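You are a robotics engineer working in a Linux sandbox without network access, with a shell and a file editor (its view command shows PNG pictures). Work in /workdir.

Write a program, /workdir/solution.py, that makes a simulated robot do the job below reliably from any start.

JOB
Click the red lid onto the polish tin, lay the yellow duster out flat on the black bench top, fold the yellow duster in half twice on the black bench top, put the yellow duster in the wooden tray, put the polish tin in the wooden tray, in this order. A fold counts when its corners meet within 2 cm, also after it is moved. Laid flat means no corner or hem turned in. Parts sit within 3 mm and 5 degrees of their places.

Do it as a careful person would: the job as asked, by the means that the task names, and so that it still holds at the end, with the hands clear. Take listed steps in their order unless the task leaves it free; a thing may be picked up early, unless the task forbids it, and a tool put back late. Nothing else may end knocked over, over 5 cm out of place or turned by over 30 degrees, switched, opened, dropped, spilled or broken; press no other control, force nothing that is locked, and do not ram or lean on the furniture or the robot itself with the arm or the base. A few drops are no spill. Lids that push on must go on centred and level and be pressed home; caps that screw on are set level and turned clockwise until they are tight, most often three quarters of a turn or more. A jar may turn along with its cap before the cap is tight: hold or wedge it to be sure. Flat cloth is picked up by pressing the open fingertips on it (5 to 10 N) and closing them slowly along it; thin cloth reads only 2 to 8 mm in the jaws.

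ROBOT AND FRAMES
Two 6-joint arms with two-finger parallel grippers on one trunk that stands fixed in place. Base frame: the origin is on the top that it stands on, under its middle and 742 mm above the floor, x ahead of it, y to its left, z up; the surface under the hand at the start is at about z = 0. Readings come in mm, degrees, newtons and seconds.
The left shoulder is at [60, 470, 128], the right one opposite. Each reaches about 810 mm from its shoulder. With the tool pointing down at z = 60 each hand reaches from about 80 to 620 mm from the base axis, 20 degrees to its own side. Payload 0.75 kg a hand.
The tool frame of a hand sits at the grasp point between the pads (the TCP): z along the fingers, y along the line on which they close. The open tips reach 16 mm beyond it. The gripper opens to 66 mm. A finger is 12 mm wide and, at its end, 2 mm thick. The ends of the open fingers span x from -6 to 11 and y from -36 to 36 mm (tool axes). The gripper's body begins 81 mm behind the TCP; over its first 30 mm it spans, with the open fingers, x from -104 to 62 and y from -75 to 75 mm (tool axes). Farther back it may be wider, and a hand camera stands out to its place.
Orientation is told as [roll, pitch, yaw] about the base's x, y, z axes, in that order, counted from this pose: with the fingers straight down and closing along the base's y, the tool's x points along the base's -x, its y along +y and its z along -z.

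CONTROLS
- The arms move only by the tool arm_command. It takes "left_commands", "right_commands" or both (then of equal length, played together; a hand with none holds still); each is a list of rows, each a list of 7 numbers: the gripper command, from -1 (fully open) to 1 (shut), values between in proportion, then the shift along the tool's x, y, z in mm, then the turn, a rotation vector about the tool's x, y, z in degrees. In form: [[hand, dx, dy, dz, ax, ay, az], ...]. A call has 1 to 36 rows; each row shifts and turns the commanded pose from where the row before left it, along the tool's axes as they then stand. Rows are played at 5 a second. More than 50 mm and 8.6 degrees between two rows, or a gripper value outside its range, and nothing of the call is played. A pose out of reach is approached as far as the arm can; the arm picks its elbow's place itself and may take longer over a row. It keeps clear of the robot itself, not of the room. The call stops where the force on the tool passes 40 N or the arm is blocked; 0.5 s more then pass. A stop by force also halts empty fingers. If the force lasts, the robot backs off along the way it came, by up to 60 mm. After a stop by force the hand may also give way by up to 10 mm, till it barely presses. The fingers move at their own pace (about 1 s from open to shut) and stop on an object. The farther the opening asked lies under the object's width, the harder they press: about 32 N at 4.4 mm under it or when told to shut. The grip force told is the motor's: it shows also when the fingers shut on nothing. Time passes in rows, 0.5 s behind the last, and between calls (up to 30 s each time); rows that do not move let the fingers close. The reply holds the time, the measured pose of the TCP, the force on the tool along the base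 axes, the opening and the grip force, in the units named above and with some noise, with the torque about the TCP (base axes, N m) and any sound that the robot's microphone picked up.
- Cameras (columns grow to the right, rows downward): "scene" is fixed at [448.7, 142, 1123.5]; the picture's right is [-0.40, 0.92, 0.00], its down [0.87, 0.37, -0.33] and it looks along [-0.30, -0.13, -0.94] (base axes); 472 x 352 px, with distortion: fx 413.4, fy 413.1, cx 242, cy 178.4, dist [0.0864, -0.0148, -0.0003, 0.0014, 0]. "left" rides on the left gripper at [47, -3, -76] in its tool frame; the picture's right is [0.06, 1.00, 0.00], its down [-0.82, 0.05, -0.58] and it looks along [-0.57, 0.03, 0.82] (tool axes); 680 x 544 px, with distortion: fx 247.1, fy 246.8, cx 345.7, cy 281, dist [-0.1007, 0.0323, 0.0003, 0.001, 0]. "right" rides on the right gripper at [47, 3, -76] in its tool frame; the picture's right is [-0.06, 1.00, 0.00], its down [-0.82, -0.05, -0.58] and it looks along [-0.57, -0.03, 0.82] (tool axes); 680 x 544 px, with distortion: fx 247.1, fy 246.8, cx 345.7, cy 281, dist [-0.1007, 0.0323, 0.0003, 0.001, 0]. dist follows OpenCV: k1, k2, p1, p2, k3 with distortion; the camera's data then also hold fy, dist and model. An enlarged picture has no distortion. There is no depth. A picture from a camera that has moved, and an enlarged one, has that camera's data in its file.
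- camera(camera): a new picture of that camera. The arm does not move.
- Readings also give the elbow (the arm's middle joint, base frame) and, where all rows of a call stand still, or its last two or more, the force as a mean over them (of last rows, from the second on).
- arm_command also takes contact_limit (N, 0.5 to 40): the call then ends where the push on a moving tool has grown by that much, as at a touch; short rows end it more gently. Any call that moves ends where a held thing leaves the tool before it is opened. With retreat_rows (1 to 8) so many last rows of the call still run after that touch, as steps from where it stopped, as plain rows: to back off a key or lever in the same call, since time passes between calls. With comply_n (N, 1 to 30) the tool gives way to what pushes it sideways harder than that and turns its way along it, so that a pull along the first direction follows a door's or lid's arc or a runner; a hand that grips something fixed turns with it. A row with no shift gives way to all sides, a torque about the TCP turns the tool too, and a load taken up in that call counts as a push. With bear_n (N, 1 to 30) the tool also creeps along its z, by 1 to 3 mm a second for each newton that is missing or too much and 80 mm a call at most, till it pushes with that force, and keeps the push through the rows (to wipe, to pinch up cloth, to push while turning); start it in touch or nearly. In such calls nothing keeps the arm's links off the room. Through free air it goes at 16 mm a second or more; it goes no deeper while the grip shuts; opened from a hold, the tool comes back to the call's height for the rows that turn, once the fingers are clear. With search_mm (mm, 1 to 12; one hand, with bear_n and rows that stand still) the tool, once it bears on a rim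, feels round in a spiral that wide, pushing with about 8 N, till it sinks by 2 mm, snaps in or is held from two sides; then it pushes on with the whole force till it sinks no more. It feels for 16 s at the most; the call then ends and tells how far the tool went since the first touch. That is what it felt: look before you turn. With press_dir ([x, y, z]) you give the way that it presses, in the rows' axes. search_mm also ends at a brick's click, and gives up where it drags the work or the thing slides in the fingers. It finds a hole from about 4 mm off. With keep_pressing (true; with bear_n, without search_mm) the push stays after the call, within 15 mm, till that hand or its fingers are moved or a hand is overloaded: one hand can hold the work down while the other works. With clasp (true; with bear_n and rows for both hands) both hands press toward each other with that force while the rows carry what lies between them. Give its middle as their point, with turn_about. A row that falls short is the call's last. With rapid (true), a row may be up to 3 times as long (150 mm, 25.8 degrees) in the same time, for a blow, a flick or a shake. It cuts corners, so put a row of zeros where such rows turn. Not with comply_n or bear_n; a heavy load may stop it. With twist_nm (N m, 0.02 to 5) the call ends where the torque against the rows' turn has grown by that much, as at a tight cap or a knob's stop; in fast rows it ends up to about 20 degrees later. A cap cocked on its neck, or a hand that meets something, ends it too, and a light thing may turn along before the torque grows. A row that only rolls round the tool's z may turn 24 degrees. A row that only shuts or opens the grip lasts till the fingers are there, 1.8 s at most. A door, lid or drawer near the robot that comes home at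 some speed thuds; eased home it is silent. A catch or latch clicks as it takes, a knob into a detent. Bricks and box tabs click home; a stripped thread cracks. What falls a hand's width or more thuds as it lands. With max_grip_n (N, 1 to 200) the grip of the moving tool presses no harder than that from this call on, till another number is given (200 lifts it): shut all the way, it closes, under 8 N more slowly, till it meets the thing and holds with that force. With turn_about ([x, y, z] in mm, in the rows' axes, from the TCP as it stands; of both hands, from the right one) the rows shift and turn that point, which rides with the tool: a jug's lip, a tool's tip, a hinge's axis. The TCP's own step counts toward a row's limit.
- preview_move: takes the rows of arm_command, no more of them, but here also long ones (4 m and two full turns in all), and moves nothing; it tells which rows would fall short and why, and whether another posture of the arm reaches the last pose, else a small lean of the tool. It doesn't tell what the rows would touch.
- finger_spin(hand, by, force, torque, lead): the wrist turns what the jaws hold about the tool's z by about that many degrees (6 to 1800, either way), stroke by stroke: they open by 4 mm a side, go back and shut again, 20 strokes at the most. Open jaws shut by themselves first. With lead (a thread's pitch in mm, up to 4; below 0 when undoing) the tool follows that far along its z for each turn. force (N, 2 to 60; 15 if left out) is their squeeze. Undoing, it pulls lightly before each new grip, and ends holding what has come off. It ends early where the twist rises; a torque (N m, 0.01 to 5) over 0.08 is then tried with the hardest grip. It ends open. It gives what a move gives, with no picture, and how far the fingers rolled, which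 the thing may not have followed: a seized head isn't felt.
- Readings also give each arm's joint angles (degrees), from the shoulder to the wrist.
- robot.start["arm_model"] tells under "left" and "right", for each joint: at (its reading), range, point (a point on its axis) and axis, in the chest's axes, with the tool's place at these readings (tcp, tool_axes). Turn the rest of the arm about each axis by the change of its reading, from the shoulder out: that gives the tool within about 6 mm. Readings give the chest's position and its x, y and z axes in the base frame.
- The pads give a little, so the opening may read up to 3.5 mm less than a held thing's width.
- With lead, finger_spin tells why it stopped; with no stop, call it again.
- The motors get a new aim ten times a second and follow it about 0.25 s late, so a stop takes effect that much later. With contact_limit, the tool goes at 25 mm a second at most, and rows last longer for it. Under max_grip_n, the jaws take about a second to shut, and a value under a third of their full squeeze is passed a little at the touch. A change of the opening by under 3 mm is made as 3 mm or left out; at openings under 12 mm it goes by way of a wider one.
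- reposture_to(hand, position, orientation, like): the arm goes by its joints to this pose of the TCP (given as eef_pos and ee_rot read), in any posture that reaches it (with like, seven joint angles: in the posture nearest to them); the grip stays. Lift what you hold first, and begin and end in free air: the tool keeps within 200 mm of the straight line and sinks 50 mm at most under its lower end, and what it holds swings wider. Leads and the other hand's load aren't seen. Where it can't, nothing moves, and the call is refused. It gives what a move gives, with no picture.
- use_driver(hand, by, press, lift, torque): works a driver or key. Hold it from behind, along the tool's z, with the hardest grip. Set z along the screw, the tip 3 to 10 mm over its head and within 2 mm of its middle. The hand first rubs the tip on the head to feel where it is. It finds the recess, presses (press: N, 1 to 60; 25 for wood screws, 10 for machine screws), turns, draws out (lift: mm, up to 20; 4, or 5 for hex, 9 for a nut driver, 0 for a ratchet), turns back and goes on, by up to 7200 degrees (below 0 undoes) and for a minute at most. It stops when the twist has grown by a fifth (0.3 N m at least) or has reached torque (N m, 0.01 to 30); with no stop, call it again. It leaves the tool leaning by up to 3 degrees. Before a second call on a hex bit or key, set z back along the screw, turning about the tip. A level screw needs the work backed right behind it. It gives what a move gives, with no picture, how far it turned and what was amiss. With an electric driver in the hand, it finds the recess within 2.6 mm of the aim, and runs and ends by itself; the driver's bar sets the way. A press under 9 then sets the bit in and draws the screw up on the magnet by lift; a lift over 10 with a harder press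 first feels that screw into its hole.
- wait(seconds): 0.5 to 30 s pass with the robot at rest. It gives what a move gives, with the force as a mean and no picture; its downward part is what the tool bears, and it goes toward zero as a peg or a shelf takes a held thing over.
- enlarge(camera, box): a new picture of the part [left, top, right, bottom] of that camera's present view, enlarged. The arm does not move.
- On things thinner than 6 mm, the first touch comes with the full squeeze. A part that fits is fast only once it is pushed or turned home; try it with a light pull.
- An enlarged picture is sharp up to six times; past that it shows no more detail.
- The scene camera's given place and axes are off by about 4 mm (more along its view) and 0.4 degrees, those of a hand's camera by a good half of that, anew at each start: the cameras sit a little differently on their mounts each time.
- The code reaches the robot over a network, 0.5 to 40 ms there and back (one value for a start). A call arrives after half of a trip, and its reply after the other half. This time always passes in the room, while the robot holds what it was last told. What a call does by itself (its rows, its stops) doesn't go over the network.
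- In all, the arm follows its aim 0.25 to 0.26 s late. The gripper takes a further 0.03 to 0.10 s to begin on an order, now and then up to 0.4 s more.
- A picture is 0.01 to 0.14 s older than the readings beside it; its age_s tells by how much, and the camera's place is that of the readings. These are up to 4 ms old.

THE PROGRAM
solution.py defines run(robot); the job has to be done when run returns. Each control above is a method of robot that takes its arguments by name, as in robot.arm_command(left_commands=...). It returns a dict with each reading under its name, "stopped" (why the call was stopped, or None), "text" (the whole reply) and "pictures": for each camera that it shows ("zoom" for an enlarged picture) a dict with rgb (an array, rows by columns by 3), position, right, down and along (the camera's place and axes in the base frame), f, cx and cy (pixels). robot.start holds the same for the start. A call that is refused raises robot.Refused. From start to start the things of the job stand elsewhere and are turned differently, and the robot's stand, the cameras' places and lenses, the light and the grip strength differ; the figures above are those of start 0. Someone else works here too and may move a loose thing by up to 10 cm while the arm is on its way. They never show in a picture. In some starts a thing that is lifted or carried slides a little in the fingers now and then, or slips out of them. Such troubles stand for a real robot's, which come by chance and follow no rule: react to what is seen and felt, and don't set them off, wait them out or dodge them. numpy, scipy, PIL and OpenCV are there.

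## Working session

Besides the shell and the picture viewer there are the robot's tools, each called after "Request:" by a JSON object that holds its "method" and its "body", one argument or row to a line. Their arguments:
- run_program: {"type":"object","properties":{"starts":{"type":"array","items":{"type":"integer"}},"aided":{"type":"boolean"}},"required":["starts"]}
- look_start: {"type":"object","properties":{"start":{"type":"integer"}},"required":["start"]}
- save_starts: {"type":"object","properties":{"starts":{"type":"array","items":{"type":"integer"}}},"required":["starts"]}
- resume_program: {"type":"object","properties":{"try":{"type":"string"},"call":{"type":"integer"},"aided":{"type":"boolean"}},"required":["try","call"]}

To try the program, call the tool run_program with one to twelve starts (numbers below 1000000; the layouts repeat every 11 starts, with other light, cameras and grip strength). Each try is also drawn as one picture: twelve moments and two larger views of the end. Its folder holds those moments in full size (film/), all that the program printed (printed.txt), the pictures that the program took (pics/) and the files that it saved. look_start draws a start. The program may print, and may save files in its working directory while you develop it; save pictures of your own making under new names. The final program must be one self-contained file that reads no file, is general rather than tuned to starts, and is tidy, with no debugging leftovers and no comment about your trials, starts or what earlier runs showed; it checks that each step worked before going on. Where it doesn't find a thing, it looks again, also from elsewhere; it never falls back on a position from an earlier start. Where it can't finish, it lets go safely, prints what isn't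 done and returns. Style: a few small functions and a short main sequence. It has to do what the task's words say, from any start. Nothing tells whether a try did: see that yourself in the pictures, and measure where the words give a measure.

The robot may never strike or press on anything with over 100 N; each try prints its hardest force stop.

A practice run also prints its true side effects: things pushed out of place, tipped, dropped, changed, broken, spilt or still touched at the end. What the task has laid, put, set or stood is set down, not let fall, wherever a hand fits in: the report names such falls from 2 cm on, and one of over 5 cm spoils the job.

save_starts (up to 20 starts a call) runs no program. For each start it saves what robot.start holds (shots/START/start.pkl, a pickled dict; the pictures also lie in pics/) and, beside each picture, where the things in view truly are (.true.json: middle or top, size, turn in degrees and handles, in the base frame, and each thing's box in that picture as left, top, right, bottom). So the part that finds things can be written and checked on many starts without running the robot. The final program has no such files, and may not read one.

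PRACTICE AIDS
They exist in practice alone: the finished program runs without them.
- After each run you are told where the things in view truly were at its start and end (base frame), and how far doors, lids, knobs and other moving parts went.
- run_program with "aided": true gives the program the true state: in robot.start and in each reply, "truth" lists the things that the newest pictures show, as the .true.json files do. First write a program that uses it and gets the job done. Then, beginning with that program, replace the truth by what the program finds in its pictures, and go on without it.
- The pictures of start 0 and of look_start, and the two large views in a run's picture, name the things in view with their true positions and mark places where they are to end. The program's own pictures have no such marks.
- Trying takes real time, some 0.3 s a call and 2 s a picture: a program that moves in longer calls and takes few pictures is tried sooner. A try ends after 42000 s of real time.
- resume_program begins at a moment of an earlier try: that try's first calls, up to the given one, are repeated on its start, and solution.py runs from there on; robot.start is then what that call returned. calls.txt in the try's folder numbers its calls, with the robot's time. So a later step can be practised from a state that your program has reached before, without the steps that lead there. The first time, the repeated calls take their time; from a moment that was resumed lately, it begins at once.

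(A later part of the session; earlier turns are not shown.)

```bash
cd /workdir; for d in runs/053_*; do grep -h -B1 -A8 '> put_in_tray' $d/log.txt | grep 'duster\|pinch\|shut\|put_in' | sed -E 's/sides=\[[^]]*\] //; s/cover=//' | cut -c1-200; echo; done | head -90; cat dev/e27.py
```

```text
> put_in_tray t=316 .
   pinch t=335 (52, 9, 14, 0, 5.6) True left at [198.1 -22.2] closing -2 lean 31 w=4.8 right at [ 195.  -117.1] closing 178 lean 32 w=3.9
   duster hang w=[4.5, 3.9] [[373, 86, 52], [368, 102, 50], [371, 113, 53], [401, 103, 74]] open 0.08 top 199.0 pairs 38 all 41 xy 33
   duster down [[317, 91, 16], [320, 109, 8], [322, 112, 9], [298, 105, 16]] open 0.23 top 41.0 pairs 24 all 26 xy 25

> put_in_tray t=373 .
   pinch t=396 (52, 9, 14, 0, 5.6) True left at [196.4 -13. ] closing 2 lean 22 w=5.0 right at [ 200.5 -111.3] closing -178 lean 41 w=9.2
   duster LIE 13 t=404 0.253 frame=[161.4 168.7] [[353, -137, 1], [345, -125, 10], [358, -121, 11], [359, -126, 3]] open 0.27 top 21.0 pairs 14 all 20 xy 17




> put_in_tray t=325 .
   pinch t=361 (52, 9, 14, 0, 5.6) False left at [199.8 107.7] closing 0 lean 47 w=4.2 right at [199.3  13.7] closing -180 lean 16 w=0.0
   duster LIE 12 t=369 0.228 frame=[159.  156.4] [[354, 128, 1], [338, 133, 1], [352, 131, 7], [352, 127, 4]] open 0.24 top 31.0 pairs 15 all 17 xy 17

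> put_in_tray t=359 .
   pinch t=382 (52, 9, 14, 0, 5.6) True left at [197.5 -11.4] closing -4 lean 31 w=4.8 right at [ 190.4 -110.8] closing 176 lean 32 w=9.2
   duster LIE 12 t=390 0.251 frame=[168.5 157.5] [[338, -147, 1], [335, -137, 9], [334, -132, 8], [344, -142, 1]] open 0.27 top 23.0 pairs 8 all 17 xy 16


> put_in_tray t=283 .
   pinch t=314 (52, 9, 14, 0, 5.6) True left at [192.8 -13. ] closing 2 lean 19 w=4.1 right at [ 195.3 -111.6] closing -178 lean 44 w=4.1
   duster hang w=[4.1, 4.1] [[308, 183, 26], [334, 185, 52], [340, 167, 81], [298, 183, 30]] open 0.09 top 195.0 pairs 35 all 68 xy 45
   duster down [[282, 177, 7], [266, 181, 10], [243, 157, 8], [270, 185, 7]] open 0.23 top 42.0 pairs 33 all 44 xy 44

> put_in_tray t=362 .
   pinch t=389 (52, 9, 14, 0, 5.6) True left at [194.1 -14.1] closing -1 lean 28 w=4.2 right at [ 191.6 -111. ] closing 179 lean 35 w=3.5
   duster hang w=[4.2, 3.5] [[305, 162, 44], [296, 193, 33], [304, 150, 58], [315, 161, 54]] open 0.08 top 199.0 pairs 34 all 50 xy 44
   duster down [[249, 160, 7], [217, 212, 8], [242, 147, 7], [249, 157, 10]] open 0.22 top 47.0 pairs 61 all 70 xy 70

> put_in_tray t=283 .
   pinch t=312 (52, 9, 14, 0, 5.6) True left at [184.4  -9.6] closing 2 lean 22 w=4.2 right at [ 186.8 -111.1] closing -178 lean 41 w=4.2
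   duster hang w=[3.8, 4.2] [[291, 118, 48], [315, 118, 69], [308, 122, 55], [302, 119, 52]] open 0.08 top 203.0 pairs 16 all 32 xy 24
   duster down [[195, 135, 7], [187, 143, 15], [198, 143, 11], [196, 136, 11]] open 0.21 top 52.0 pairs 12 all 14 xy 11

CAP = 1e9
def carry(rig, hand, points, out, end, way, bite, bow, drag=15):
    pinch, length = Pinch(bite + 16, 9), SIDE / 2 - bite
    held = crossings(points, frame(points).mean(0), out)[1] - bite * out
    twist, touch, run = wrap(bearing(way) - bearing(out)), end - (SIDE / 2 + drag) * way, length + drag
    stops = [(held + pinch.opening / 2 * out + 3 * Z, 0, 6), (held + 45 * Z, 0, 0), (held - 25 * out + 110 * Z, 0, 0), (held - 50 * out + (length + 50) * Z, 0, 0)]
    stops += [(touch + ahead * way + z * Z, twist, share * bow) for ahead, z, share in
              ((0, length + 50, 1), (0, length + 15, 1), (20, length - 10, 1), (20 + 0.35 * length, 0.8 * length, 1), (0.78 * run, 0.45 * length, 0.6), (run - 10, 28, 0.2), (run, 11, 0),
               (run + 14, 14, 0), (run + 14, 80, 0))]
    poses = first(poses for lean in range(0, 48, 3) for yaw in yaws_for(hand, (held + end) / 2, bearing(out) + twist / 2)
                  for poses in [[reaching(hand, place, yaw - twist / 2 + t, (toward - twist / 2 + t,), (lean,), None, tilt * np.cross(Z, turn(t * Z) @ out)) for place, t, tilt in stops] for toward in (yaw, yaw + 180)] if all(poses))
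    log('carry lean', np.degrees(np.arccos(-poses[1][1][2, 2])), 'bite', bite, 'bow', bow, 'out', out, 'end', end)
    def pic(tag):
        keep(f'{N[0]:02d}{tag}', rig.look_at(at(rig.pose(hand)[0], 0), 170)); dust(rig, tag)
    hover(rig, {hand: raised(poses[0], 6)}, pinch.opening, 1.5)
    if undisturbed(rig) and pinch_up(rig, {hand: poses[0]}, pinch, frame(points).mean(0)):
        pic('up'); rig.move({hand: poses[1:6]}, pace=22, rest=3); pic('hang'); keep(f'{N[0]:02d}hangn', rig.look(rig.near if hand == rig.far else rig.far))
        rig.move({hand: poses[6:-2]}, pace=18); pic('down')
        rig.move({hand: [(*pose, 38) for pose in poses[-2:]]}, pace=8)
    else:
        let_go(rig, [hand])
def run(robot):
    rig = begin(robot); s = side(rig.near)
    points = survey(rig); fold_once(rig, points); points = survey(rig, 6); fold_again(rig, points); points = survey(rig, 6)
    if cover(points) > 0.36: return
    for bite, bow in ((30, 0), (30, -35)):
        carry(rig, rig.near, points, side_toward(points, -X), vec(170, 75 * s, 0), -X, bite, bow); points = survey(rig, 6)
    tray = locate_tray(rig)
    carry(rig, rig.far, points, side_toward(points, -X), at(tray.middle + (153 - 40 - 157) * tray.length, FLOOR), -tray.length, 22, -18); points = survey(rig, 10)
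    tray = locate_tray(rig); diag = tray.length - tray.across
    start = at(frame(points).mean(0) - 25 * diag, FLOOR)
    gap = INNER - np.array([((points - tray.middle) @ w).max() for w in (tray.length, -tray.across)]); log('gap', gap)
    steer(rig, rig.far, start, start + (gap[0] + 18) * tray.length - (gap[1] + 18) * tray.across, 0); survey(rig, 10); locate_tray(rig)
```

```bash
cd /workdir; cat old/dev_033/e14.py old/dev_033/e17.py old/dev_033/e12.py | cut -c1-230; for r in 026 027 028 029 030 031 032 033 034; do echo "== $r"; cut -c1-190 runs/${r}_start6/log.txt 2>/dev/null | grep -i 'duster\|nip\|fold' | head -8; done
```

```text
def tipped(tip, rot): return tip - TIP * rot[:, 2], rot
def tip_of(rig, hand): p, R = rig.pose(hand); return p + TIP * R[:, 2]
def yielding(hand, pose, force):
    """shift of the fingertips and turn of the tool under an upward force"""
    reach = norm((pose[0] - 184 * pose[1][:, 2] - SHOULDER[hand])[:2]) / 500; out, lean = heading(outward(hand, pose[0])), at(pose[1][:, 2], 0)
    return force * (0.4 * reach ** 2 * out + 0.75 * lean), force * np.cross(0.14 * reach ** 2 * out + 0.14 * lean, Z)
def nip(rig, poses, opening, force, ff=1.0):
    rig.swing({hand: (*backed(pose, 90), opening) for hand, pose in poses.items()})
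    rig.move({hand: [backed(pose, 40), (pose[0] + 14 * Z, pose[1])] for hand, pose in poses.items()}, pace=20, ease=True)
    rig.settle({hand: (pose[0] + 13 * Z, pose[1]) for hand, pose in poses.items()}, 2.0)
    rig.move({hand: [(pose[0] + 3 * Z, pose[1])] for hand, pose in poses.items()}, pace=8)
    rows = {}
    for hand, pose in poses.items():
        shift, twist = yielding(hand, pose, force); g = 1 - 2 * opening / WIDEST
        path = [tipped(pose[0] + TIP * pose[1][:, 2] - k * ff * shift, turn(-k * twist) @ pose[1]) for k in (0, 0, 0.2, 0.45, 0.7, 0.9, 1, 1, 1)]
        rows[hand] = rows_for(path, [opening] * 7 + [0])
    a = {hand: rig.pose(hand)[0] - pose[0] for hand, pose in poses.items()}
    down = -np.mean([pose[1][2] for pose in poses.values()], 0)
    rig.send(rows, bear_n=force, press_dir=[float(v) for v in down])
    for hand, pose in poses.items():
        rig.command[hand], rig.opening[hand] = rig.joints(hand), 0
        log('   pinched', hand, a[hand], '->', rig.pose(hand)[0] - pose[0], 'turn', turn_between(pose[1], rig.pose(hand)[1]), rig.width(hand), rig.reading[hand + '_ft_force'], rig.reading['stopped'], rig.reading['time_s'])
        keep(f'{rig.count}shut{hand}', rig.look(hand))
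    dust(rig, 'shut'); tips = {hand: tip_of(rig, hand) for hand in poses}
    rig.move({hand: [tipped(at(tips[hand], 25), pose[1])] for hand, pose in poses.items()}, pace=10, rest=1); log('   lifted', [rig.width(hand) for hand in poses], [tip_of(rig, h) - tips[h] for h in poses])
    return tips
def fold2(rig, near, points, insets, opening, force, lean, tilt, end, shift, slack):
    far, s = other(near), side(near)
    Q = quad(points); Q = Q[np.argsort(Q[:, 1] * s)]; a, b = sorted(Q[2:], key=lambda c: c[0]); along = unit(b - a); line = np.cross(Z, along); line *= np.sign(line[1] * s)
    mid = Q.mean(0) + shift * along; row = (points[abs((points - mid) @ along) < 36] - mid) @ line
    lo, hi = np.median(row[row < 0]) - 2 + insets[0], np.median(row[row > 0]) + 2 - insets[1]
    mid, span, b0 = mid + (lo + hi) / 2 * line, hi - lo, bearing(line); tw = wrap(90 * s - b0); way = X; hang = end - 190 * way
    log('fold2', mid, span, b0)
    tips = nip(rig, {hand: tipped(mid + sign * span / 2 * line, aim(b0 + 90 + 90 * sign, lean)) for hand, sign in ((near, 1), (far, -1))}, opening, force)
    span = min(span, norm(tips[near] - tips[far])) - slack; log('span', span)
    path = [(at(mid, 90), 0, 0), (at(mid, 170), 0, 0), (at((mid + hang) / 2, 170), tw / 2, 0), (at(hang, 170), tw, 0)]
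    path += [(at(hang + d * way, z), tw, k * tilt) for d, z, k in ((5, 148, 0), (55, 122, 0.2), (115, 70, 0.6), (170, 28, 1), (190, 17, 1), (198, 18, 0.6), (206, 18, 0.2), (212, 40, 0), (212, 90, 0))]
    poses = {hand: [tipped(m + sign * span / 2 * heading(b0 + t), turn(-ti * heading(bearing(-way) + 90)) @ aim(b0 + t + 90 + 90 * sign, lean)) for m, t, ti in path] for hand, sign in ((near, 1), (far, -1))}
    rig.move({h: poses[h][:4] for h in HANDS}, pace=28, rest=3); show(rig, 'hang'); shots(rig, 'hang')
    rig.move({h: poses[h][4:9] for h in HANDS}, pace=22); show(rig, 'laid'); shots(rig, 'laid')
    rig.move({h: [(*p, o) for p, o in zip(poses[h][9:], (30, 56, 56, 56))] for h in HANDS}, pace=14)
    return True
def steer(rig, hand, start, goal, yaw, twist, force=5):
    pose = tipped(at(start, 4), aim(yaw)); rig.swing({hand: (*backed(pose, 70), WIDEST)}); rig.move({hand: [backed(pose, 8)]}, pace=20, ease=True); rig.move({hand: [pose]}, pace=8)
    n = int(max(abs(twist) / 7, norm(goal - start) / 12)) + 1
    path = [tipped(at(start + k * (goal - start), 4), aim(yaw + k * twist)) for k in [0] * 3 + list(np.linspace(0, 1, n + 1)) + [1]]
    path = [forward(hand, rig.calibration.joints_for(hand, *p)) for p in path]
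    rig.send({hand: rows_for(path, [WIDEST] * len(path))}, bear_n=force); rig.command[hand] = rig.joints(hand); show(rig, 'steered', [hand])
    rig.move({hand: [backed(rig.pose(hand), 60)]}, pace=20)
def slide_in(rig, near, points, tray, opening, force, height):
    far, s = other(near), side(near)
    Q = quad(points); a, b = sorted(Q, key=lambda c: c[1] * s)[:2]; along = unit(a - b); inward = np.cross(Z, along); inward *= np.sign(inward[1] * s)
    mid = Q.mean(0); edge = mid + ((points[abs((points - mid) @ along) < 12] - mid) @ inward).min() * inward
    spot = at(edge + (opening / 2 - 12) * inward, 0); facing_ = bearing(inward)
    def pose(tip, b): return tipped(tip, aim(b - 90 * s, 5, b))
    nip(rig, {far: pose(spot, facing_)}, opening, force)
    way = heading(tray[1] + 90); way *= np.sign(-s * way[1]); length = np.cross(Z, way)
    rim = tray[0] - 113 * way + np.clip((spot - tray[0]) @ length, -55, 55) * length; b1 = facing_ + wrap(bearing(-way) - facing_)
    before = rim - 25 * way; log('slide', spot, rim)
    path = [pose(at(spot + 0.25 * (before - spot), 45), facing_), pose(at(before, height), b1)] + [pose(at(rim + d * way, z), b1) for d, z in ((45, height), (105, 26), (165, 21))]
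    for k, p in enumerate(path):
        rig.move({far: [p]}, pace=18)
        if k: show(rig, f'slide{k}', [far]); keep(f'{rig.count}slide{k}', rig.look(far)); dust(rig)
    p, R = path[-1]; rig.move({far: [(p + 8 * way, R, 26), (p + 18 * way, R, 46), (p + 22 * way + 14 * Z, R), (p + 22 * way + 70 * Z, R)]}, pace=14); return True
def run(robot):
    rig, near = begin(robot); far, s = other(near), side(near)
    v = int(os.getcwd().split('/')[-1][:3]) % 2; log('variant', v)
    points = look(rig); tray = find_tray(rig.scene)
    fold2(rig, near, points, (18, 20), (56, 46)[v], 20, 32, 35, vec(300, 65 * s, 0), 0, 3)
    Q = quad(look(rig, 6)); a, b = sorted(Q, key=lambda c: c[0])[2:]; faces = bearing((a + b) / 2 - Q.mean(0))
    way = heading(tray[1] + 90); way *= np.sign(-s * way[1]); length = np.cross(Z, way); twist = wrap(bearing(way) - faces)
    goal = tray[0] - (120 + 78 + 60) * way + np.clip((vec(200, 0, 0) - tray[0]) @ length, -55, 55) * length; log('steer', Q.mean(0), goal, twist)
    steer(rig, far, Q.mean(0), goal, outward(far, goal) - twist / 2, twist)
    slide_in(rig, near, look(rig, 6), tray, 50, 12, 60)
    look(rig, 10)
def lower_tip(spot, inward, yaw, lean, opening):
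    """pose whose outer fingertip is at the spot"""
    rot = aim(yaw, lean, bearing(inward)); up = np.cos(np.radians(lean)) * inward + np.sin(np.radians(lean)) * Z
    return spot + (opening / 2 + 2) * up - TIP * rot[:, 2], rot
def scoop(rig, hand, edge, inward, yaw, lean, opening, force, way):
    pose = lower_tip(edge - 14 * inward, inward, yaw, lean, opening)
    rig.swing({hand: (pose[0] + 50 * Z, pose[1], opening)}); rig.move({hand: [(pose[0] + 8 * Z, pose[1])]}, pace=20, ease=True); rig.move({hand: [(pose[0] + 1 * Z, pose[1])]}, pace=6)
    path = [(pose[0] + d * inward, pose[1]) for d in [0] * 4 + list(np.arange(0, way + 15, 6.0))]
    rig.send({hand: rows_for(path, [opening] * len(path))}, bear_n=force, press_dir=[float(v) for v in -pose[1][2]]); rig.command[hand] = rig.joints(hand)
    log('scoop', lean, force, 'moved', rig.pose(hand)[0] - pose[0], rig.reading[hand + '_ft_force'], rig.reading['stopped'], rig.reading['time_s']); rig.count += 1
    keep(f'{rig.count}in', rig.look(hand)); dust(rig, 'in')
    p, R = rig.pose(hand); up = np.cos(np.radians(lean)) * inward + np.sin(np.radians(lean)) * Z
    rig.move({hand: [(p - k * opening / 2 * up + 4 * Z, R, opening * (1 - k)) for k in (0.3, 0.6, 0.9, 1)]}, rest=1); low = p - opening / 2 * up
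    rig.move({hand: [(low + 50 * Z + 10 * inward, R)]}, pace=15); keep(f'{rig.count}up', rig.look(hand)); dust(rig, f'up w={rig.width(hand)}')
    rig.move({hand: [(low + 6 * Z, R), (low + 10 * Z - 4 * inward, R, 16), (low + 10 * Z - 45 * inward, R)]}, pace=15)
def run(robot):
    rig, near = begin(robot); far, s = other(near), side(near)
    for x, lean, pin in ((230, 45, 0), (290, 45, 1), (170, 30, 1), (230, 52, 1)):
        rig.look('scene'); C = corners(rig); y = np.interp(x, [C[1][0], C[2][0]], [C[1][1], C[2][1]])
        if pin == 1 and not getattr(rig, 'pinned', 0):
            pose = tipped(vec(230, y + 105, 3), aim(-90)); rig.swing({far: (*backed(pose, 50), 50)}); rig.move({far: [backed(pose, 2)]}, pace=15, ease=True); rig.pinned = 1
            rig.send({far: [[1 - 100 / 66] + [0] * 6] * 4}, bear_n=6, keep_pressing=True)
        scoop(rig, near, vec(x, y, 0), Y, 0, lean, 36, 4, 30)
    rig.command[far] = rig.joints(far); rig.move({far: [backed(rig.pose(far), 60)]}); look(rig)
def run(robot):
    rig, near = begin(robot); far, s = other(near), side(near)
    points = look(rig); hand = near
    for x, reach in ((230, 36), (135, 26)):
        row = points[abs(points[:, 0] - x) < 12]; rig.count += 1
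        poses = sweep_pinch(rig, hand, vec(x, row[:, 1].min() - 2, 0), Y, 0, reach, 4)
        keep(f'{rig.count}shut', rig.look(hand)); dust(rig, 'shut')
        rig.move({hand: [(poses[-1][0] + 50 * Z + 10 * Y, poses[-1][1])]}, pace=15, rest=1); keep(f'{rig.count}up', rig.look(hand)); dust(rig, f'up w={rig.width(hand)}')
        rig.move({hand: [(poses[-1][0] + 6 * Z - 8 * Y, poses[-1][1])]}, pace=15); drop(rig, {hand: (poses[-1][0] + 6 * Z - 8 * Y, poses[-1][1])}, -0.7 * Y)
        points = look(rig)
    Q = quad(points); c = max(Q, key=lambda c: c[0] - c[1])
    for lean in (0, 30):
        pose = leaned(hand, at(c + vec(-30, 26, 0), 0), 90, 90, lean)
        rig.swing({hand: (*backed(pose, 60), 0)}); rig.move({hand: [backed(pose, 8)]}, pace=20, ease=True)
        for force in (4, 10, 20, 28):
            for way in (-1, 1):
                rig.look(hand); before, p0 = corners(rig)[2:], rig.pose(hand)[0]
                step = [float(v) for v in pose[1].T @ (way * 5 * X)]
                rig.send({hand: [[1, 0, 0, 0, 0, 0, 0]] * 3 + [[1, *step, 0, 0, 0]] * 4}, bear_n=force, press_dir=[float(v) for v in -pose[1][2]], keep_pressing=True)
                rig.look(hand); log('rub', lean, force, way, 'hand', rig.pose(hand)[0] - p0, 'z', round(rig.pose(hand)[0][2] - pose[0][2], 1), 'corners', np.int32(corners(rig)[2:] - before).tolist(), rig.reading[hand + '_ft_force'
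        rig.command[hand] = rig.joints(hand); rig.move({hand: [backed(rig.pose(hand), 60)]})
    look(rig)
== 026
== 027
fold2 [227.3 -89.    0. ] 108.72097730119182 -86.98619420505153
   duster shut [[91, -175, 4], [97, -180, 4], [368, -152, 15], [363, -152, 11]] open 0.42 top 25.0
   duster hang [[101, -132, 6], [102, -143, 25], [137, -152, 53], [130, -146, 45]] open 0.09 top 187.0
   duster laid [[137, -122, 3], [151, -131, 2], [186, -141, 1], [176, -144, 1]] open 0.26 top 34.0
   duster LIE 1  t=357.1 area=26.9 [[136, -122, 4], [150, -131, 2], [185, -141, 1], [175, -144, 1]] open 0.27 top 28.0
== 028
fold2 [227.3 -89.    0. ] 108.72097730119182 -86.98619420505153
   duster shut [[91, -168, 5], [104, -175, 4], [368, -151, 18], [363, -152, 11]] open 0.43 top 27.0
   duster hang [[118, -92, 1], [95, -140, 25], [150, -143, 43], [155, -32, 8]] open 0.13 top 182.0
== 029
fold2 [227.3 -90.    0. ] 110.72097730119182 -86.98619420505153
   duster shut [[94, -176, 5], [110, -185, 3], [368, -149, 15], [364, -149, 10]] open 0.41 top 25.0
   duster hang [[101, -133, 7], [103, -146, 27], [150, -151, 52], [142, -142, 42]] open 0.09 top 182.0
   duster laid [[138, -130, 4], [155, -136, 3], [212, -159, 1], [203, -146, 2]] open 0.27 top 34.0
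   duster LIE 1  t=358.1 area=27.0 [[138, -130, 3], [155, -136, 2], [211, -159, 1], [202, -146, 2]] open 0.28 top 29.0
== 030
fold2 [227.3 -90.    0. ] 110.72097730119182 -86.98619420505153
   duster shut [[95, -184, 3], [100, -188, 4], [372, -157, 15], [368, -156, 9]] open 0.44 top 19.0
   duster hang [[89, -139, 15], [90, -157, 35], [140, -162, 51], [124, -133, 15]] open 0.09 top 184.0
   duster laid [[146, -138, 6], [161, -151, 3], [186, -167, 1], [148, -134, 1]] open 0.26 top 28.0
   duster LIE 1  t=356.2 area=26.5 [[144, -137, 8], [160, -151, 4], [184, -167, 1], [147, -134, 1]] open 0.28 top 30.0
== 031
fold2 [227.4 -91.5   0. ] 113.72097730119182 -86.98619420505153
   duster shut [[92, -175, 5], [99, -181, 5], [367, -152, 15], [362, -151, 11]] open 0.42 top 23.0
   duster hang [[129, -82, 1], [95, -139, 26], [148, -140, 43], [170, -56, 10]] open 0.13 top 183.0
== 032
   duster in [[71, -173, 3], [77, -178, 3], [380, -161, 12], [374, -158, 8]] open 0.47 top 24.0
   duster up w=1.9 [[74, -173, 4], [94, -188, 3], [372, -160, 13], [365, -159, 11]] open 0.46 top 63.0
   duster in [[73, -172, 5], [95, -189, 1], [371, -161, 10], [368, -158, 7]] open 0.47 top 33.0
   duster up w=1.9 [[72, -172, 6], [95, -189, 1], [369, -157, 33], [368, -158, 9]] open 0.47 top 48.0
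   duster in [[70, -172, 4], [97, -187, 1], [370, -162, 11], [369, -159, 7]] open 0.47 top 34.0
   duster up w=2.2 [[67, -170, 9], [135, -181, 4], [372, -162, 11], [371, -159, 7]] open 0.47 top 71.0
   duster in [[69, -165, 7], [124, -177, 1], [378, -159, 12], [377, -157, 9]] open 0.48 top 22.0
   duster up w=0.0 [[69, -162, 8], [124, -175, 1], [381, -157, 12], [380, -155, 8]] open 0.48 top 21.0
== 033
fold2 [220.9 -92.    0. ] 113.57336165821414 -86.98619420505153
   duster shut [[110, -185, 4], [115, -190, 5], [358, -160, 17], [352, -162, 10]] open 0.41 top 28.0
   duster hang [[91, -149, 40], [91, -151, 46], [135, -166, 47], [123, -158, 42]] open 0.08 top 190.0
   duster laid [[171, -150, 8], [175, -149, 10], [184, -171, 1], [177, -162, 2]] open 0.25 top 33.0
   duster LIE 1  t=361.1 area=25.9 [[169, -146, 9], [173, -145, 10], [182, -168, 1], [174, -159, 2]] open 0.28 top 17.0
== 034
   duster LIE 1 t=325 cover=0.485 sides=[302.7 146.8 315.7 150.5] frame=[322.2 157.3] [[66, -170, 4], [71, -176, 4], [385, -154, 18], [381, -157, 9]] open 0.49 top 24.0 pairs 10 all 320
   duster LIE 2 t=356 cover=0.256 sides=[156.1 151.2 155.  158. ] frame=[162.4 162.6] [[154, -167, 14], [156, -168, 15], [171, -169, 1], [168, -156, 1]] open 0.26 top 23.0 pairs 13 all 22
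   duster up [[159, -169, 10], [172, -174, 9], [171, -173, 1], [161, -169, 1]] open 0.24 top 32.0 pairs 9 all 16
   duster high [[195, -161, 5], [208, -164, 5], [207, -164, 1], [197, -160, 1]] open 0.22 top 67.0 pairs 5 all 13
   duster LIE 3 t=387 cover=0.252 sides=[154.3 153.3 151.9 150.9] frame=[160.1 161.6] [[210, -155, 12], [223, -159, 10], [219, -160, 1], [211, -155, 1]] open 0.26 top 23.0 pairs 11 all 16
   duster up [[216, -146, 10], [232, -147, 9], [225, -150, 1], [217, -145, 1]] open 0.22 top 39.0 pairs 11 all 17
   duster high [[242, -109, 8], [257, -109, 8], [251, -113, 1], [243, -109, 1]] open 0.2 top 76.0 pairs 10 all 16
   duster LIE 4 t=412 cover=0.235 sides=[145.9 153.9 152.3 148.4] frame=[160.1 159.5] [[248, -104, 14], [263, -102, 11], [257, -108, 1], [249, -104, 1]] open 0.25 top 30.0 pairs 13 all 17
```

```bash
cd /workdir; for d in runs/049_* runs/044_* runs/043_*; do n=$(grep -c 'fold_again' $d/log.txt); [ $n -gt 0 ] && { echo "== $d"; grep -h -A12 '> fold_again' $d/log.txt | grep 'duster\|^>' | sed -E 's/sides=\[[^]]*\] //; s/cover=//; s/frame=\[[^]]*\]//' | cut -c1-165; }; done | head -150; cat old/src_049/k_tray.py | sed -n 20,75p
```

```text
== runs/049_start200
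> fold_again t=346 .
   duster hang w=[3.2, 3.8] [[518, -144, 18], [515, -144, 22], [502, -154, 22], [524, -148, 24]] open 0.07 top 178.0 pairs 16 all 23 xy 23
   duster LIE 11 t=380 0.253  [[331, -141, 3], [328, -138, 2], [323, -149, 1], [330, -144, 5]] open 0.26 top 21.0 pairs 9 all 12 xy 12
> put_in_tray t=380 .
> hoist t=380 left [255.1 -66.5   0. ]
   duster LIE 12 t=412 0.187  [[288, 132, 7], [314, 147, 7], [313, 154, 11], [324, 177, 14]] open 0.2 top 67.0 pairs 30 all 58 xy 58
   duster LIE 13 t=412 0.189  [[288, 132, 7], [314, 147, 7], [313, 154, 11], [324, 177, 14]] open 0.2 top 67.0 pairs 30 all 58 xy 58
> fold_again t=782 .
   duster hang w=[3.0, 3.2] [[505, -151, 18], [491, -135, 40], [538, -144, 26], [537, -138, 22]] open 0.1 top 177.0 pairs 31 all 50 xy 48
   duster LIE 26 t=824 0.249  [[337, -144, 4], [323, -148, 1], [333, -135, 7], [336, -130, 3]] open 0.26 top 24.0 pairs 15 all 22 xy 22
> put_in_tray t=824 .
> hoist t=824 left [256.1 -68.5   0. ]
   duster LIE 27 t=856 0.180  [[293, 120, 9], [293, 170, 23], [327, 168, 20], [296, 124, 11]] open 0.19 top 64.0 pairs 34 all 60 xy 59
== runs/049_start201
> fold_again t=619 .
   duster hang w=[7.4, 3.1] [[518, -148, 25], [497, -152, 49], [506, -153, 22], [524, -132, 26]] open 0.09 top 181.0 pairs 28 all 41 xy 34
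   duster LIE 21 t=665 0.268  [[330, -142, 4], [305, -165, 1], [328, -152, 6], [327, -129, 9]] open 0.28 top 27.0 pairs 27 all 43 xy 42
> put_in_tray t=665 .
> hoist t=665 left [254.4 -80.4   0. ]
   duster LIE 22 t=697 0.241  [[195, 160, 8], [156, 177, 7], [186, 168, 7], [207, 179, 12]] open 0.25 top 44.0 pairs 31 all 51 xy 51
== runs/049_start203
> fold_again t=335 .
   duster hang w=[3.6, 3.6] [[518, -154, 25], [504, -143, 19], [513, -157, 37], [529, -152, 33]] open 0.07 top 184.0 pairs 19 all 30 xy 27
   duster LIE 11 t=366 0.259  [[337, -142, 4], [340, -132, 1], [326, -154, 4], [333, -142, 12]] open 0.26 top 26.0 pairs 16 all 26 xy 26
> put_in_tray t=366 .
> hoist t=366 left [259. -69.   0.]
   duster LIE 12 t=398 0.236  [[294, 214, 11], [292, 221, 7], [285, 193, 11], [311, 248, 12]] open 0.25 top 39.0 pairs 38 all 61 xy 61
> square_up t=398 .
== runs/049_start204
> fold_again t=776 .
   duster hang w=[3.6, 3.6] [[510, -146, 26], [511, -126, 36], [530, -153, 29], [498, -156, 44]] open 0.08 top 183.0 pairs 34 all 35 xy 33
   duster LIE 27 t=837 0.255  [[332, -148, 1], [320, -129, 4], [337, -154, 16], [313, -160, 1]] open 0.26 top 23.0 pairs 29 all 33 xy 32
> put_in_tray t=837 .
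> hoist t=837 left [260.6 -77.2   0. ]
   duster LIE 28 t=870 0.238  [[194, 173, 10], [179, 197, 11], [196, 161, 14], [188, 173, 7]] open 0.24 top 31.0 pairs 28 all 40 xy 40
== runs/049_start206
> fold_again t=365 .
   duster hang w=[3.8, 3.5] [[542, -133, 25], [523, -133, 21], [509, -143, 21], [506, -142, 19]] open 0.07 top 177.0 pairs 19 all 38 xy 37
   duster LIE 12 t=402 0.246  [[339, -136, 19], [337, -132, 4], [332, -138, 3], [333, -140, 1]] open 0.25 top 22.0 pairs 16 all 19 xy 9
> put_in_tray t=402 .
> hoist t=402 left [260.4 -63.2   0. ]
   duster LIE 13 t=434 0.244  [[243, 148, 34], [260, 159, 9], [251, 151, 7], [235, 151, 7]] open 0.26 top 38.0 pairs 28 all 32 xy 26
> square_up t=434 .
== runs/049_start207
> fold_again t=399 .
   duster hang w=[3.1, 3.1] [[509, -144, 18], [499, -168, 38], [530, -172, 50], [532, -145, 20]] open 0.09 top 181.0 pairs 33 all 47 xy 40
   duster LIE 13 t=435 0.255  [[334, -146, 1], [314, -168, 1], [310, -168, 6], [335, -145, 4]] open 0.27 top 35.0 pairs 6 all 34 xy 34
> put_in_tray t=435 .
> hoist t=435 left [258.1 -81.3   0. ]
   duster LIE 14 t=467 0.234  [[327, 194, 7], [296, 180, 7], [329, 180, 10], [343, 207, 7]] open 0.24 top 37.0 pairs 33 all 54 xy 54
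> square_up t=467 .
== runs/049_start208
> fold_again t=288 .
   duster hang w=[3.5, 3.2] [[509, -157, 26], [509, -151, 19], [515, -154, 19], [527, -148, 24]] open 0.08 top 178.0 pairs 14 all 20 xy 20
   duster LIE 10 t=319 0.254  [[322, -153, 1], [327, -145, 2], [329, -148, 3], [330, -142, 8]] open 0.26 top 18.0 pairs 9 all 15 xy 14
> put_in_tray t=319 .
> hoist t=319 left [259.3 -68.4   0. ]
   duster LIE 11 t=352 0.182  [[280, 202, 19], [280, 204, 7], [294, 181, 7], [314, 220, 36]] open 0.2 top 62.0 pairs 42 all 53 xy 44
   duster LIE 12 t=352 0.185  [[280, 202, 19], [280, 204, 7], [294, 181, 7], [314, 220, 36]] open 0.2 top 62.0 pairs 42 all 53 xy 44
> fold_again t=666 .
   duster hang w=[2.3, 4.1] [[518, -146, 39], [492, -145, 28], [505, -140, 12], [517, -138, 38]] open 0.08 top 183.0 pairs 21 all 31 xy 26
   duster LIE 23 t=726 0.268  [[319, -131, 5], [321, -145, 1], [341, -124, 9], [319, -124, 4]] open 0.27 top 32.0 pairs 23 all 30 xy 29
   duster LIE 24 t=726 0.269  [[319, -131, 5], [321, -145, 1], [341, -124, 9], [319, -124, 4]] open 0.27 top 32.0 pairs 23 all 30 xy 29
> draw_out t=726 . [0. 0. 0.] Pinch(opening=48, force=11, slant=0, thickness=0)
   duster LIE 25 t=756 0.310  [[267, -455, 1], [294, -243, 36], [201, -292, 11], [238, -389, 1]] open 0.33 top 36.0 pairs 108 all 217 xy 214
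== runs/049_start209
> fold_again t=505 .
   duster hang w=[4.3, 4.0] [[527, -151, 23], [534, -159, 45], [478, -157, 31], [485, -146, 28]] open 0.08 top 179.0 pairs 24 all 58 xy 56
   duster LIE 17 t=542 0.257  [[334, -151, 6], [321, -154, 15], [329, -155, 1], [332, -148, 4]] open 0.27 top 26.0 pairs 16 all 17 xy 13
> put_in_tray t=542 .
> hoist t=542 left [257.7 -73.3   0. ]
   duster LIE 18 t=575 0.240  [[347, 162, 14], [332, 168, 21], [327, 154, 7], [336, 165, 7]] open 0.25 top 39.0 pairs 18 all 23 xy 22
> square_up t=575 .
== runs/049_start210
> fold_again t=336 .
   duster hang w=[3.5, 3.0] [[527, -149, 25], [529, -139, 24], [513, -132, 19], [498, -131, 27]] open 0.08 top 179.0 pairs 17 all 34 xy 34
   duster LIE 11 t=387 0.256  [[337, -144, 1], [334, -138, 1], [333, -129, 1], [323, -133, 1]] open 0.27 top 21.0 pairs 11 all 18 xy 18
> put_in_tray t=387 .
> hoist t=387 left [259.2 -64.9   0. ]
   duster LIE 12 t=419 0.226  [[272, 179, 7], [313, 188, 31], [305, 189, 10], [181, 243, 7]] open 0.22 top 63.0 pairs 111 all 145 xy 143
== runs/049_start212
> fold_again t=283 .
   duster hang w=[3.8, 3.5] [[526, -152, 33], [532, -135, 23], [522, -153, 21], [527, -162, 37]] open 0.08 top 183.0 pairs 21 all 31 xy 27
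   duster LIE 9 t=325 0.256  [[332, -143, 4], [338, -126, 9], [338, -142, 3], [324, -154, 2]] open 0.27 top 23.0 pairs 17 all 32 xy 31
> put_in_tray t=325 .
> hoist t=325 left [257. -74.   0.]
   duster LIE 10 t=357 0.227  [[174, 139, 9], [182, 164, 17], [183, 160, 8], [174, 161, 7]] open 0.24 top 35.0 pairs 22 all 27 xy 26
== runs/044_start100
> fold_again t=412 .
   duster hang w=[2.9, 2.7] [[523, -97, -13], [522, -86, -14], [521, -172, 42], [523, -182, 48]] open 0.1 top 186.0 pairs 12 all 114 xy 96
   duster LIE 14 t=450 0.292  [[379, -94, 2], [376, -81, 1], [324, -177, 1], [320, -184, 6]] open 0.31 top 35.0 pairs 13 all 117 xy 117
   duster LIE 15 t=450 0.293  [[379, -94, 2], [376, -81, 1], [324, -177, 1], [320, -184, 6]] open 0.31 top 35.0 pairs 13 all 117 xy 117
> draw_out t=450 . [0. 0. 0.] Pinch(opening=48, force=11, slant=0)
   duster LIE 16 t=482 0.529  [[236, -177, 4], [143, -93, 9], [305, -266, 1], [381, -422, 1]] open 0.54 top 35.0 pairs 174 all 406 xy 406
> sheet +x twist -75 length 196 worth 0.99
   duster hang w=[2.4, 3.4] [[-22, -152, 329], [51, -22, 279], [38, -76, 35], [18, -200, 39]] open 0.11 top 338.0 pairs 157 all 310 xy 181
> fold_again t=648 .
   duster hang w=[2.2, 2.4] [[501, -172, 22], [500, -140, 12], [497, -179, 54], [512, -158, 19]] open 0.1 top 173.0 pairs 43 all 57 xy 39
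   duster LIE 22 t=683 0.255  [[327, -168, 3], [333, -140, 1], [300, -188, 1], [333, -159, 5]] open 0.27 top 28.0 pairs 44 all 58 xy 58
   duster LIE 23 t=683 0.257  [[327, -168, 3], [333, -140, 1], [300, -188, 1], [333, -159, 5]] open 0.27 top 28.0 pairs 44 all 58 xy 58
> draw_out t=683 . [0. 0. 0.] Pinch(opening=48, force=11, slant=0)
   duster LIE 24 t=715 0.259  [[360, -260, 4], [341, -269, 20], [384, -280, 6], [359, -280, 1]] open 0.27 top 37.0 pairs 26 all 47 xy 44
> tug t=715
   duster LIE 25 t=729 0.269  [[246, -246, 4], [228, -258, 20], [276, -264, 6], [256, -263, 1]] open 0.28 top 36.0 pairs 27 all 50 xy 48
> draw_out t=729 . [ 360. -410.    0.] Pinch(opening=48, force=11, slant=0)
== runs/044_start103
> fold_again t=509 .
   duster hang w=[3.1, 3.6] [[502, -146, 5], [518, -143, 38], [512, -151, 39], [499, -159, 11]] open 0.1 top 177.0 pairs 15 all 37 xy 25
   duster LIE 19 t=544 0.270  [[349, -135, 2], [319, -155, 1], [321, -169, 1], [346, -144, 2]] open 0.28 top 22.0 pairs 14 all 44 xy 44
   duster LIE 20 t=544 0.271  [[349, -135, 2], [319, -155, 1], [321, -169, 1], [346, -144, 2]] open 0.28 top 22.0 pairs 14 all 44 xy 44
> draw_out t=544 . [0. 0. 0.] Pinch(opening=48, force=11, slant=0)
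   duster LIE 21 t=576 0.241  [[264, -405, 1], [289, -333, 23], [225, -365, 1], [278, -379, 1]] open 0.25 top 31.0 pairs 75 all 79 xy 76
> draw_out t=576 . [ 360. -410.    0.] Pinch(opening=48, force=11, slant=0)
   duster LIE 22 t=604 0.274  [[229, -374, 1], [299, -418, 3], [307, -484, 4], [306, -252, 5]] open 0.29 top 45.0 pairs 144 all 232 xy 232
> draw_out t=604 . [ 360. -410.    0.] Pinch(opening=48, force=11, slant=0)
== runs/044_start104
> fold_again t=470 .
   duster hang w=[2.0, 3.8] [[534, -179, 43], [510, -154, 44], [507, -190, 6], [482, -188, 34]] open 0.09 top 178.0 pairs 38 all 54 xy 53
   duster LIE 19 t=504 0.274  [[319, -170, 26], [308, -145, 4], [349, -178, 1], [329, -188, 1]] open 0.28 top 26.0 pairs 35 all 53 xy 53
   duster LIE 20 t=504 0.275  [[319, -170, 26], [308, -145, 4], [349, -178, 1], [329, -188, 1]] open 0.28 top 26.0 pairs 35 all 53 xy 53
> draw_out t=504 . [0. 0. 0.] Pinch(opening=48, force=11, slant=0)
   duster LIE 21 t=537 0.329  [[253, -422, 1], [283, -227, 1], [327, -85, 8], [229, -323, 8]] open 0.35 top 39.0 pairs 149 all 345 xy 345
> sheet +x twist -10 length 321 worth 0.32
   duster hang w=[3.8, 3.8] [[-20, -368, 269], [34, -183, 111], [33, -58, 305], [11, -282, 185]] open 0.19 top 331.0 pairs 231 all 317 xy 314
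   duster LIE 22 t=569 0.383  [[265, -365, 1], [196, -180, 1], [390, -42, 15], [239, -274, 9]] open 0.41 top 34.0 pairs 238 all 347 xy 346
== runs/044_start105
> fold_again t=713 .
   duster hang w=[2.0, 3.3] [[521, -175, 25], [492, -177, 38], [490, -180, 28], [535, -176, 28]] open 0.08 top 178.0 pairs 14 all 45 xy 45
   duster LIE 26 t=749 0.252  [[342, -166, 1], [328, -162, 3], [329, -165, 1], [339, -161, 5]] open 0.25 top 18.0 pairs 7 all 15 xy 15
> slide_into_tray t=749 .
> steer t=749 right [260.9 -89.9   0. ] [242. -40.   0.] -21.070637285954092
   duster LIE 27 t=762 0.250  [[293, -144, 1], [282, -137, 3], [282, -139, 1], [293, -139, 5]] open 0.27 top 18.0 pairs 6 all 13 xy 13
> tow t=762 . [-0.4  0.9  0. ] Tray(middle=array([ 74., 226.,   0.]), length=array([1., 0., 0.]), across=array([-0.,  1., -0.])) [112. 226.   0.] 37
== runs/044_start107
> fold_again t=722 .
   duster hang w=[2.7, 2.7] [[516, -175, 25], [520, -171, 23], [533, -176, 41], [498, -143, 10]] open 0.1 top 175.0 pairs 40 all 57 xy 48
   duster LIE 27 t=758 0.244  [[325, -164, 1], [337, -163, 1], [318, -174, 11], [332, -132, 1]] open 0.26 top 36.0 pairs 33 all 45 xy 44
> slide_into_tray t=758 .
> steer t=758 right [262.6 -89.5   0. ] [316.1 -35.6   0. ] -15.921629773155558
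   duster LIE 28 t=772 0.244  [[350, -121, 1], [363, -124, 1], [342, -130, 11], [365, -92, 1]] open 0.26 top 34.0 pairs 33 all 46 xy 44
> tow t=772 . [-0.5  0.9  0. ] Tray(middle=array([130., 218.,   0.]), length=array([1. , 0.1, 0. ]), across=array([-0.1,  1. , -0. ])) [167.9 220.7   0. ] 37
== runs/044_start108
> fold_again t=904 .
   duster hang w=[3.2, 2.7] [[532, -160, 25], [516, -158, 30], [473, -144, 26], [536, -132, 28]] open 0.1 top 179.0 pairs 45 all 64 xy 64
   duster LIE 36 t=940 0.264  [[338, -155, 11], [329, -140, 10], [335, -120, 1], [335, -127, 11]] open 0.28 top 22.0 pairs 18 all 37 xy 35
== runs/044_start109
> fold_again t=843 .
   duster hang w=[2.5, 2.8] [[538, -183, 45], [515, -158, 12], [506, -124, 2], [529, -134, 37]] open 0.1 top 179.0 pairs 47 all 80 xy 67
   duster LIE 32 t=880 0.280  [[317, -177, 3], [340, -136, 8], [340, -102, 1], [320, -123, 16]] open 0.29 top 30.0 pairs 47 all 78 xy 78

def room_in(tray, points):
    """How far the outermost of the points lies inside the tray's walls."""
    return (INNER - np.abs((points - tray.middle) @ np.column_stack([tray.length, tray.across]))).min()


def side_toward(points, way):
    """The way in which that side of a square outline faces which is turned most nearly to a given way."""
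    box = frame(points)
    return max(unit(box - np.roll(box, 1, 0)), key=lambda normal: normal @ way)


def slide(rig, hand, start, goal):
    """Press the open fingers on the folded duster and slide it to a goal. True if it was still there."""
    rot, steps = aim(outward(hand, goal)), int(norm(goal - start) / 12) + 2
    path = [tipped(start + share * (goal - start) + 4 * Z, rot) for share in np.r_[0, 0, 0, 0, np.linspace(0, 1, steps), 1, 1]]
    if not (reachable(hand, *path[0]) and reachable(hand, *path[-1])):
        raise Trouble("the folded duster is out of reach")
    hover(rig, {hand: raised(path[0], 8)}, WIDEST, 6)
    there = undisturbed(rig)
    if there:
        rig.move({hand: [path[0]]}, pace=8)
        rig.nudge({hand: path}, bear_n=5)
    rig.lift([hand], 60)
    return there


def plan_hoist(hand, points, crease, tray):
    """The poses in which a hand lifts the duster by the middle of its last crease and lays it into the tray; None if it cannot."""
    held = crossings(points, frame(points).mean(0), crease)[1] - BITE * crease
    touch, twist = at(tray.middle + (INNER[0] - 25) * tray.length, FLOOR), wrap(bearing(-tray.length) - bearing(crease))
    stops = [(place + ahead * way + z * Z, turned, tilt * np.cross(Z, way))
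             for place, way, turned, course in ((held, crease, 0, ASCENT), (touch, -tray.length, twist, DESCENT)) for ahead, z, tilt in course]
    plans = ([reaching(hand, place, yaw + turned, (toward + turned,), (lean,), None, tilt) for place, turned, tilt in stops]
             for lean in range(0, 28, 3) for yaw in yaws_for(hand, held, bearing(crease)) for toward in (yaw, yaw + 180))
    return first(poses for poses in plans if all(poses))


def hoist(rig, hand, poses, middle):
    """Hold all four layers down with one fingertip, gather the crease against it, let the duster hang and lay it down."""
    hover(rig, {hand: raised(poses[0], 6)}, SCOOP.opening, 1.5)
    over = len(ASCENT) + 2
    if undisturbed(rig) and pinch_up(rig, {hand: poses[0]}, SCOOP, middle) and rig.move({hand: poses[1:over]}, pace=22, rest=3):
        rig.move({hand: poses[over:-2]}, pace=18)
        rig.move({hand: [(*pose, 38) for pose in poses[-2:]]}, pace=8)
    else:
        let_go(rig, [hand])


def square_up(rig, points, tray):
    """Push the duster's loose corners into the tray's corner, whose walls even the layers. True if it was still there."""
    ways = np.array([tray.length, -tray.across])
    start = at(frame(points).mean(0) - 34 * ways.sum(0), FLOOR)
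    return slide(rig, rig.far, start, start + (INNER + SQUEEZE - ((points - tray.middle) @ ways.T).max(0)) @ ways)
```

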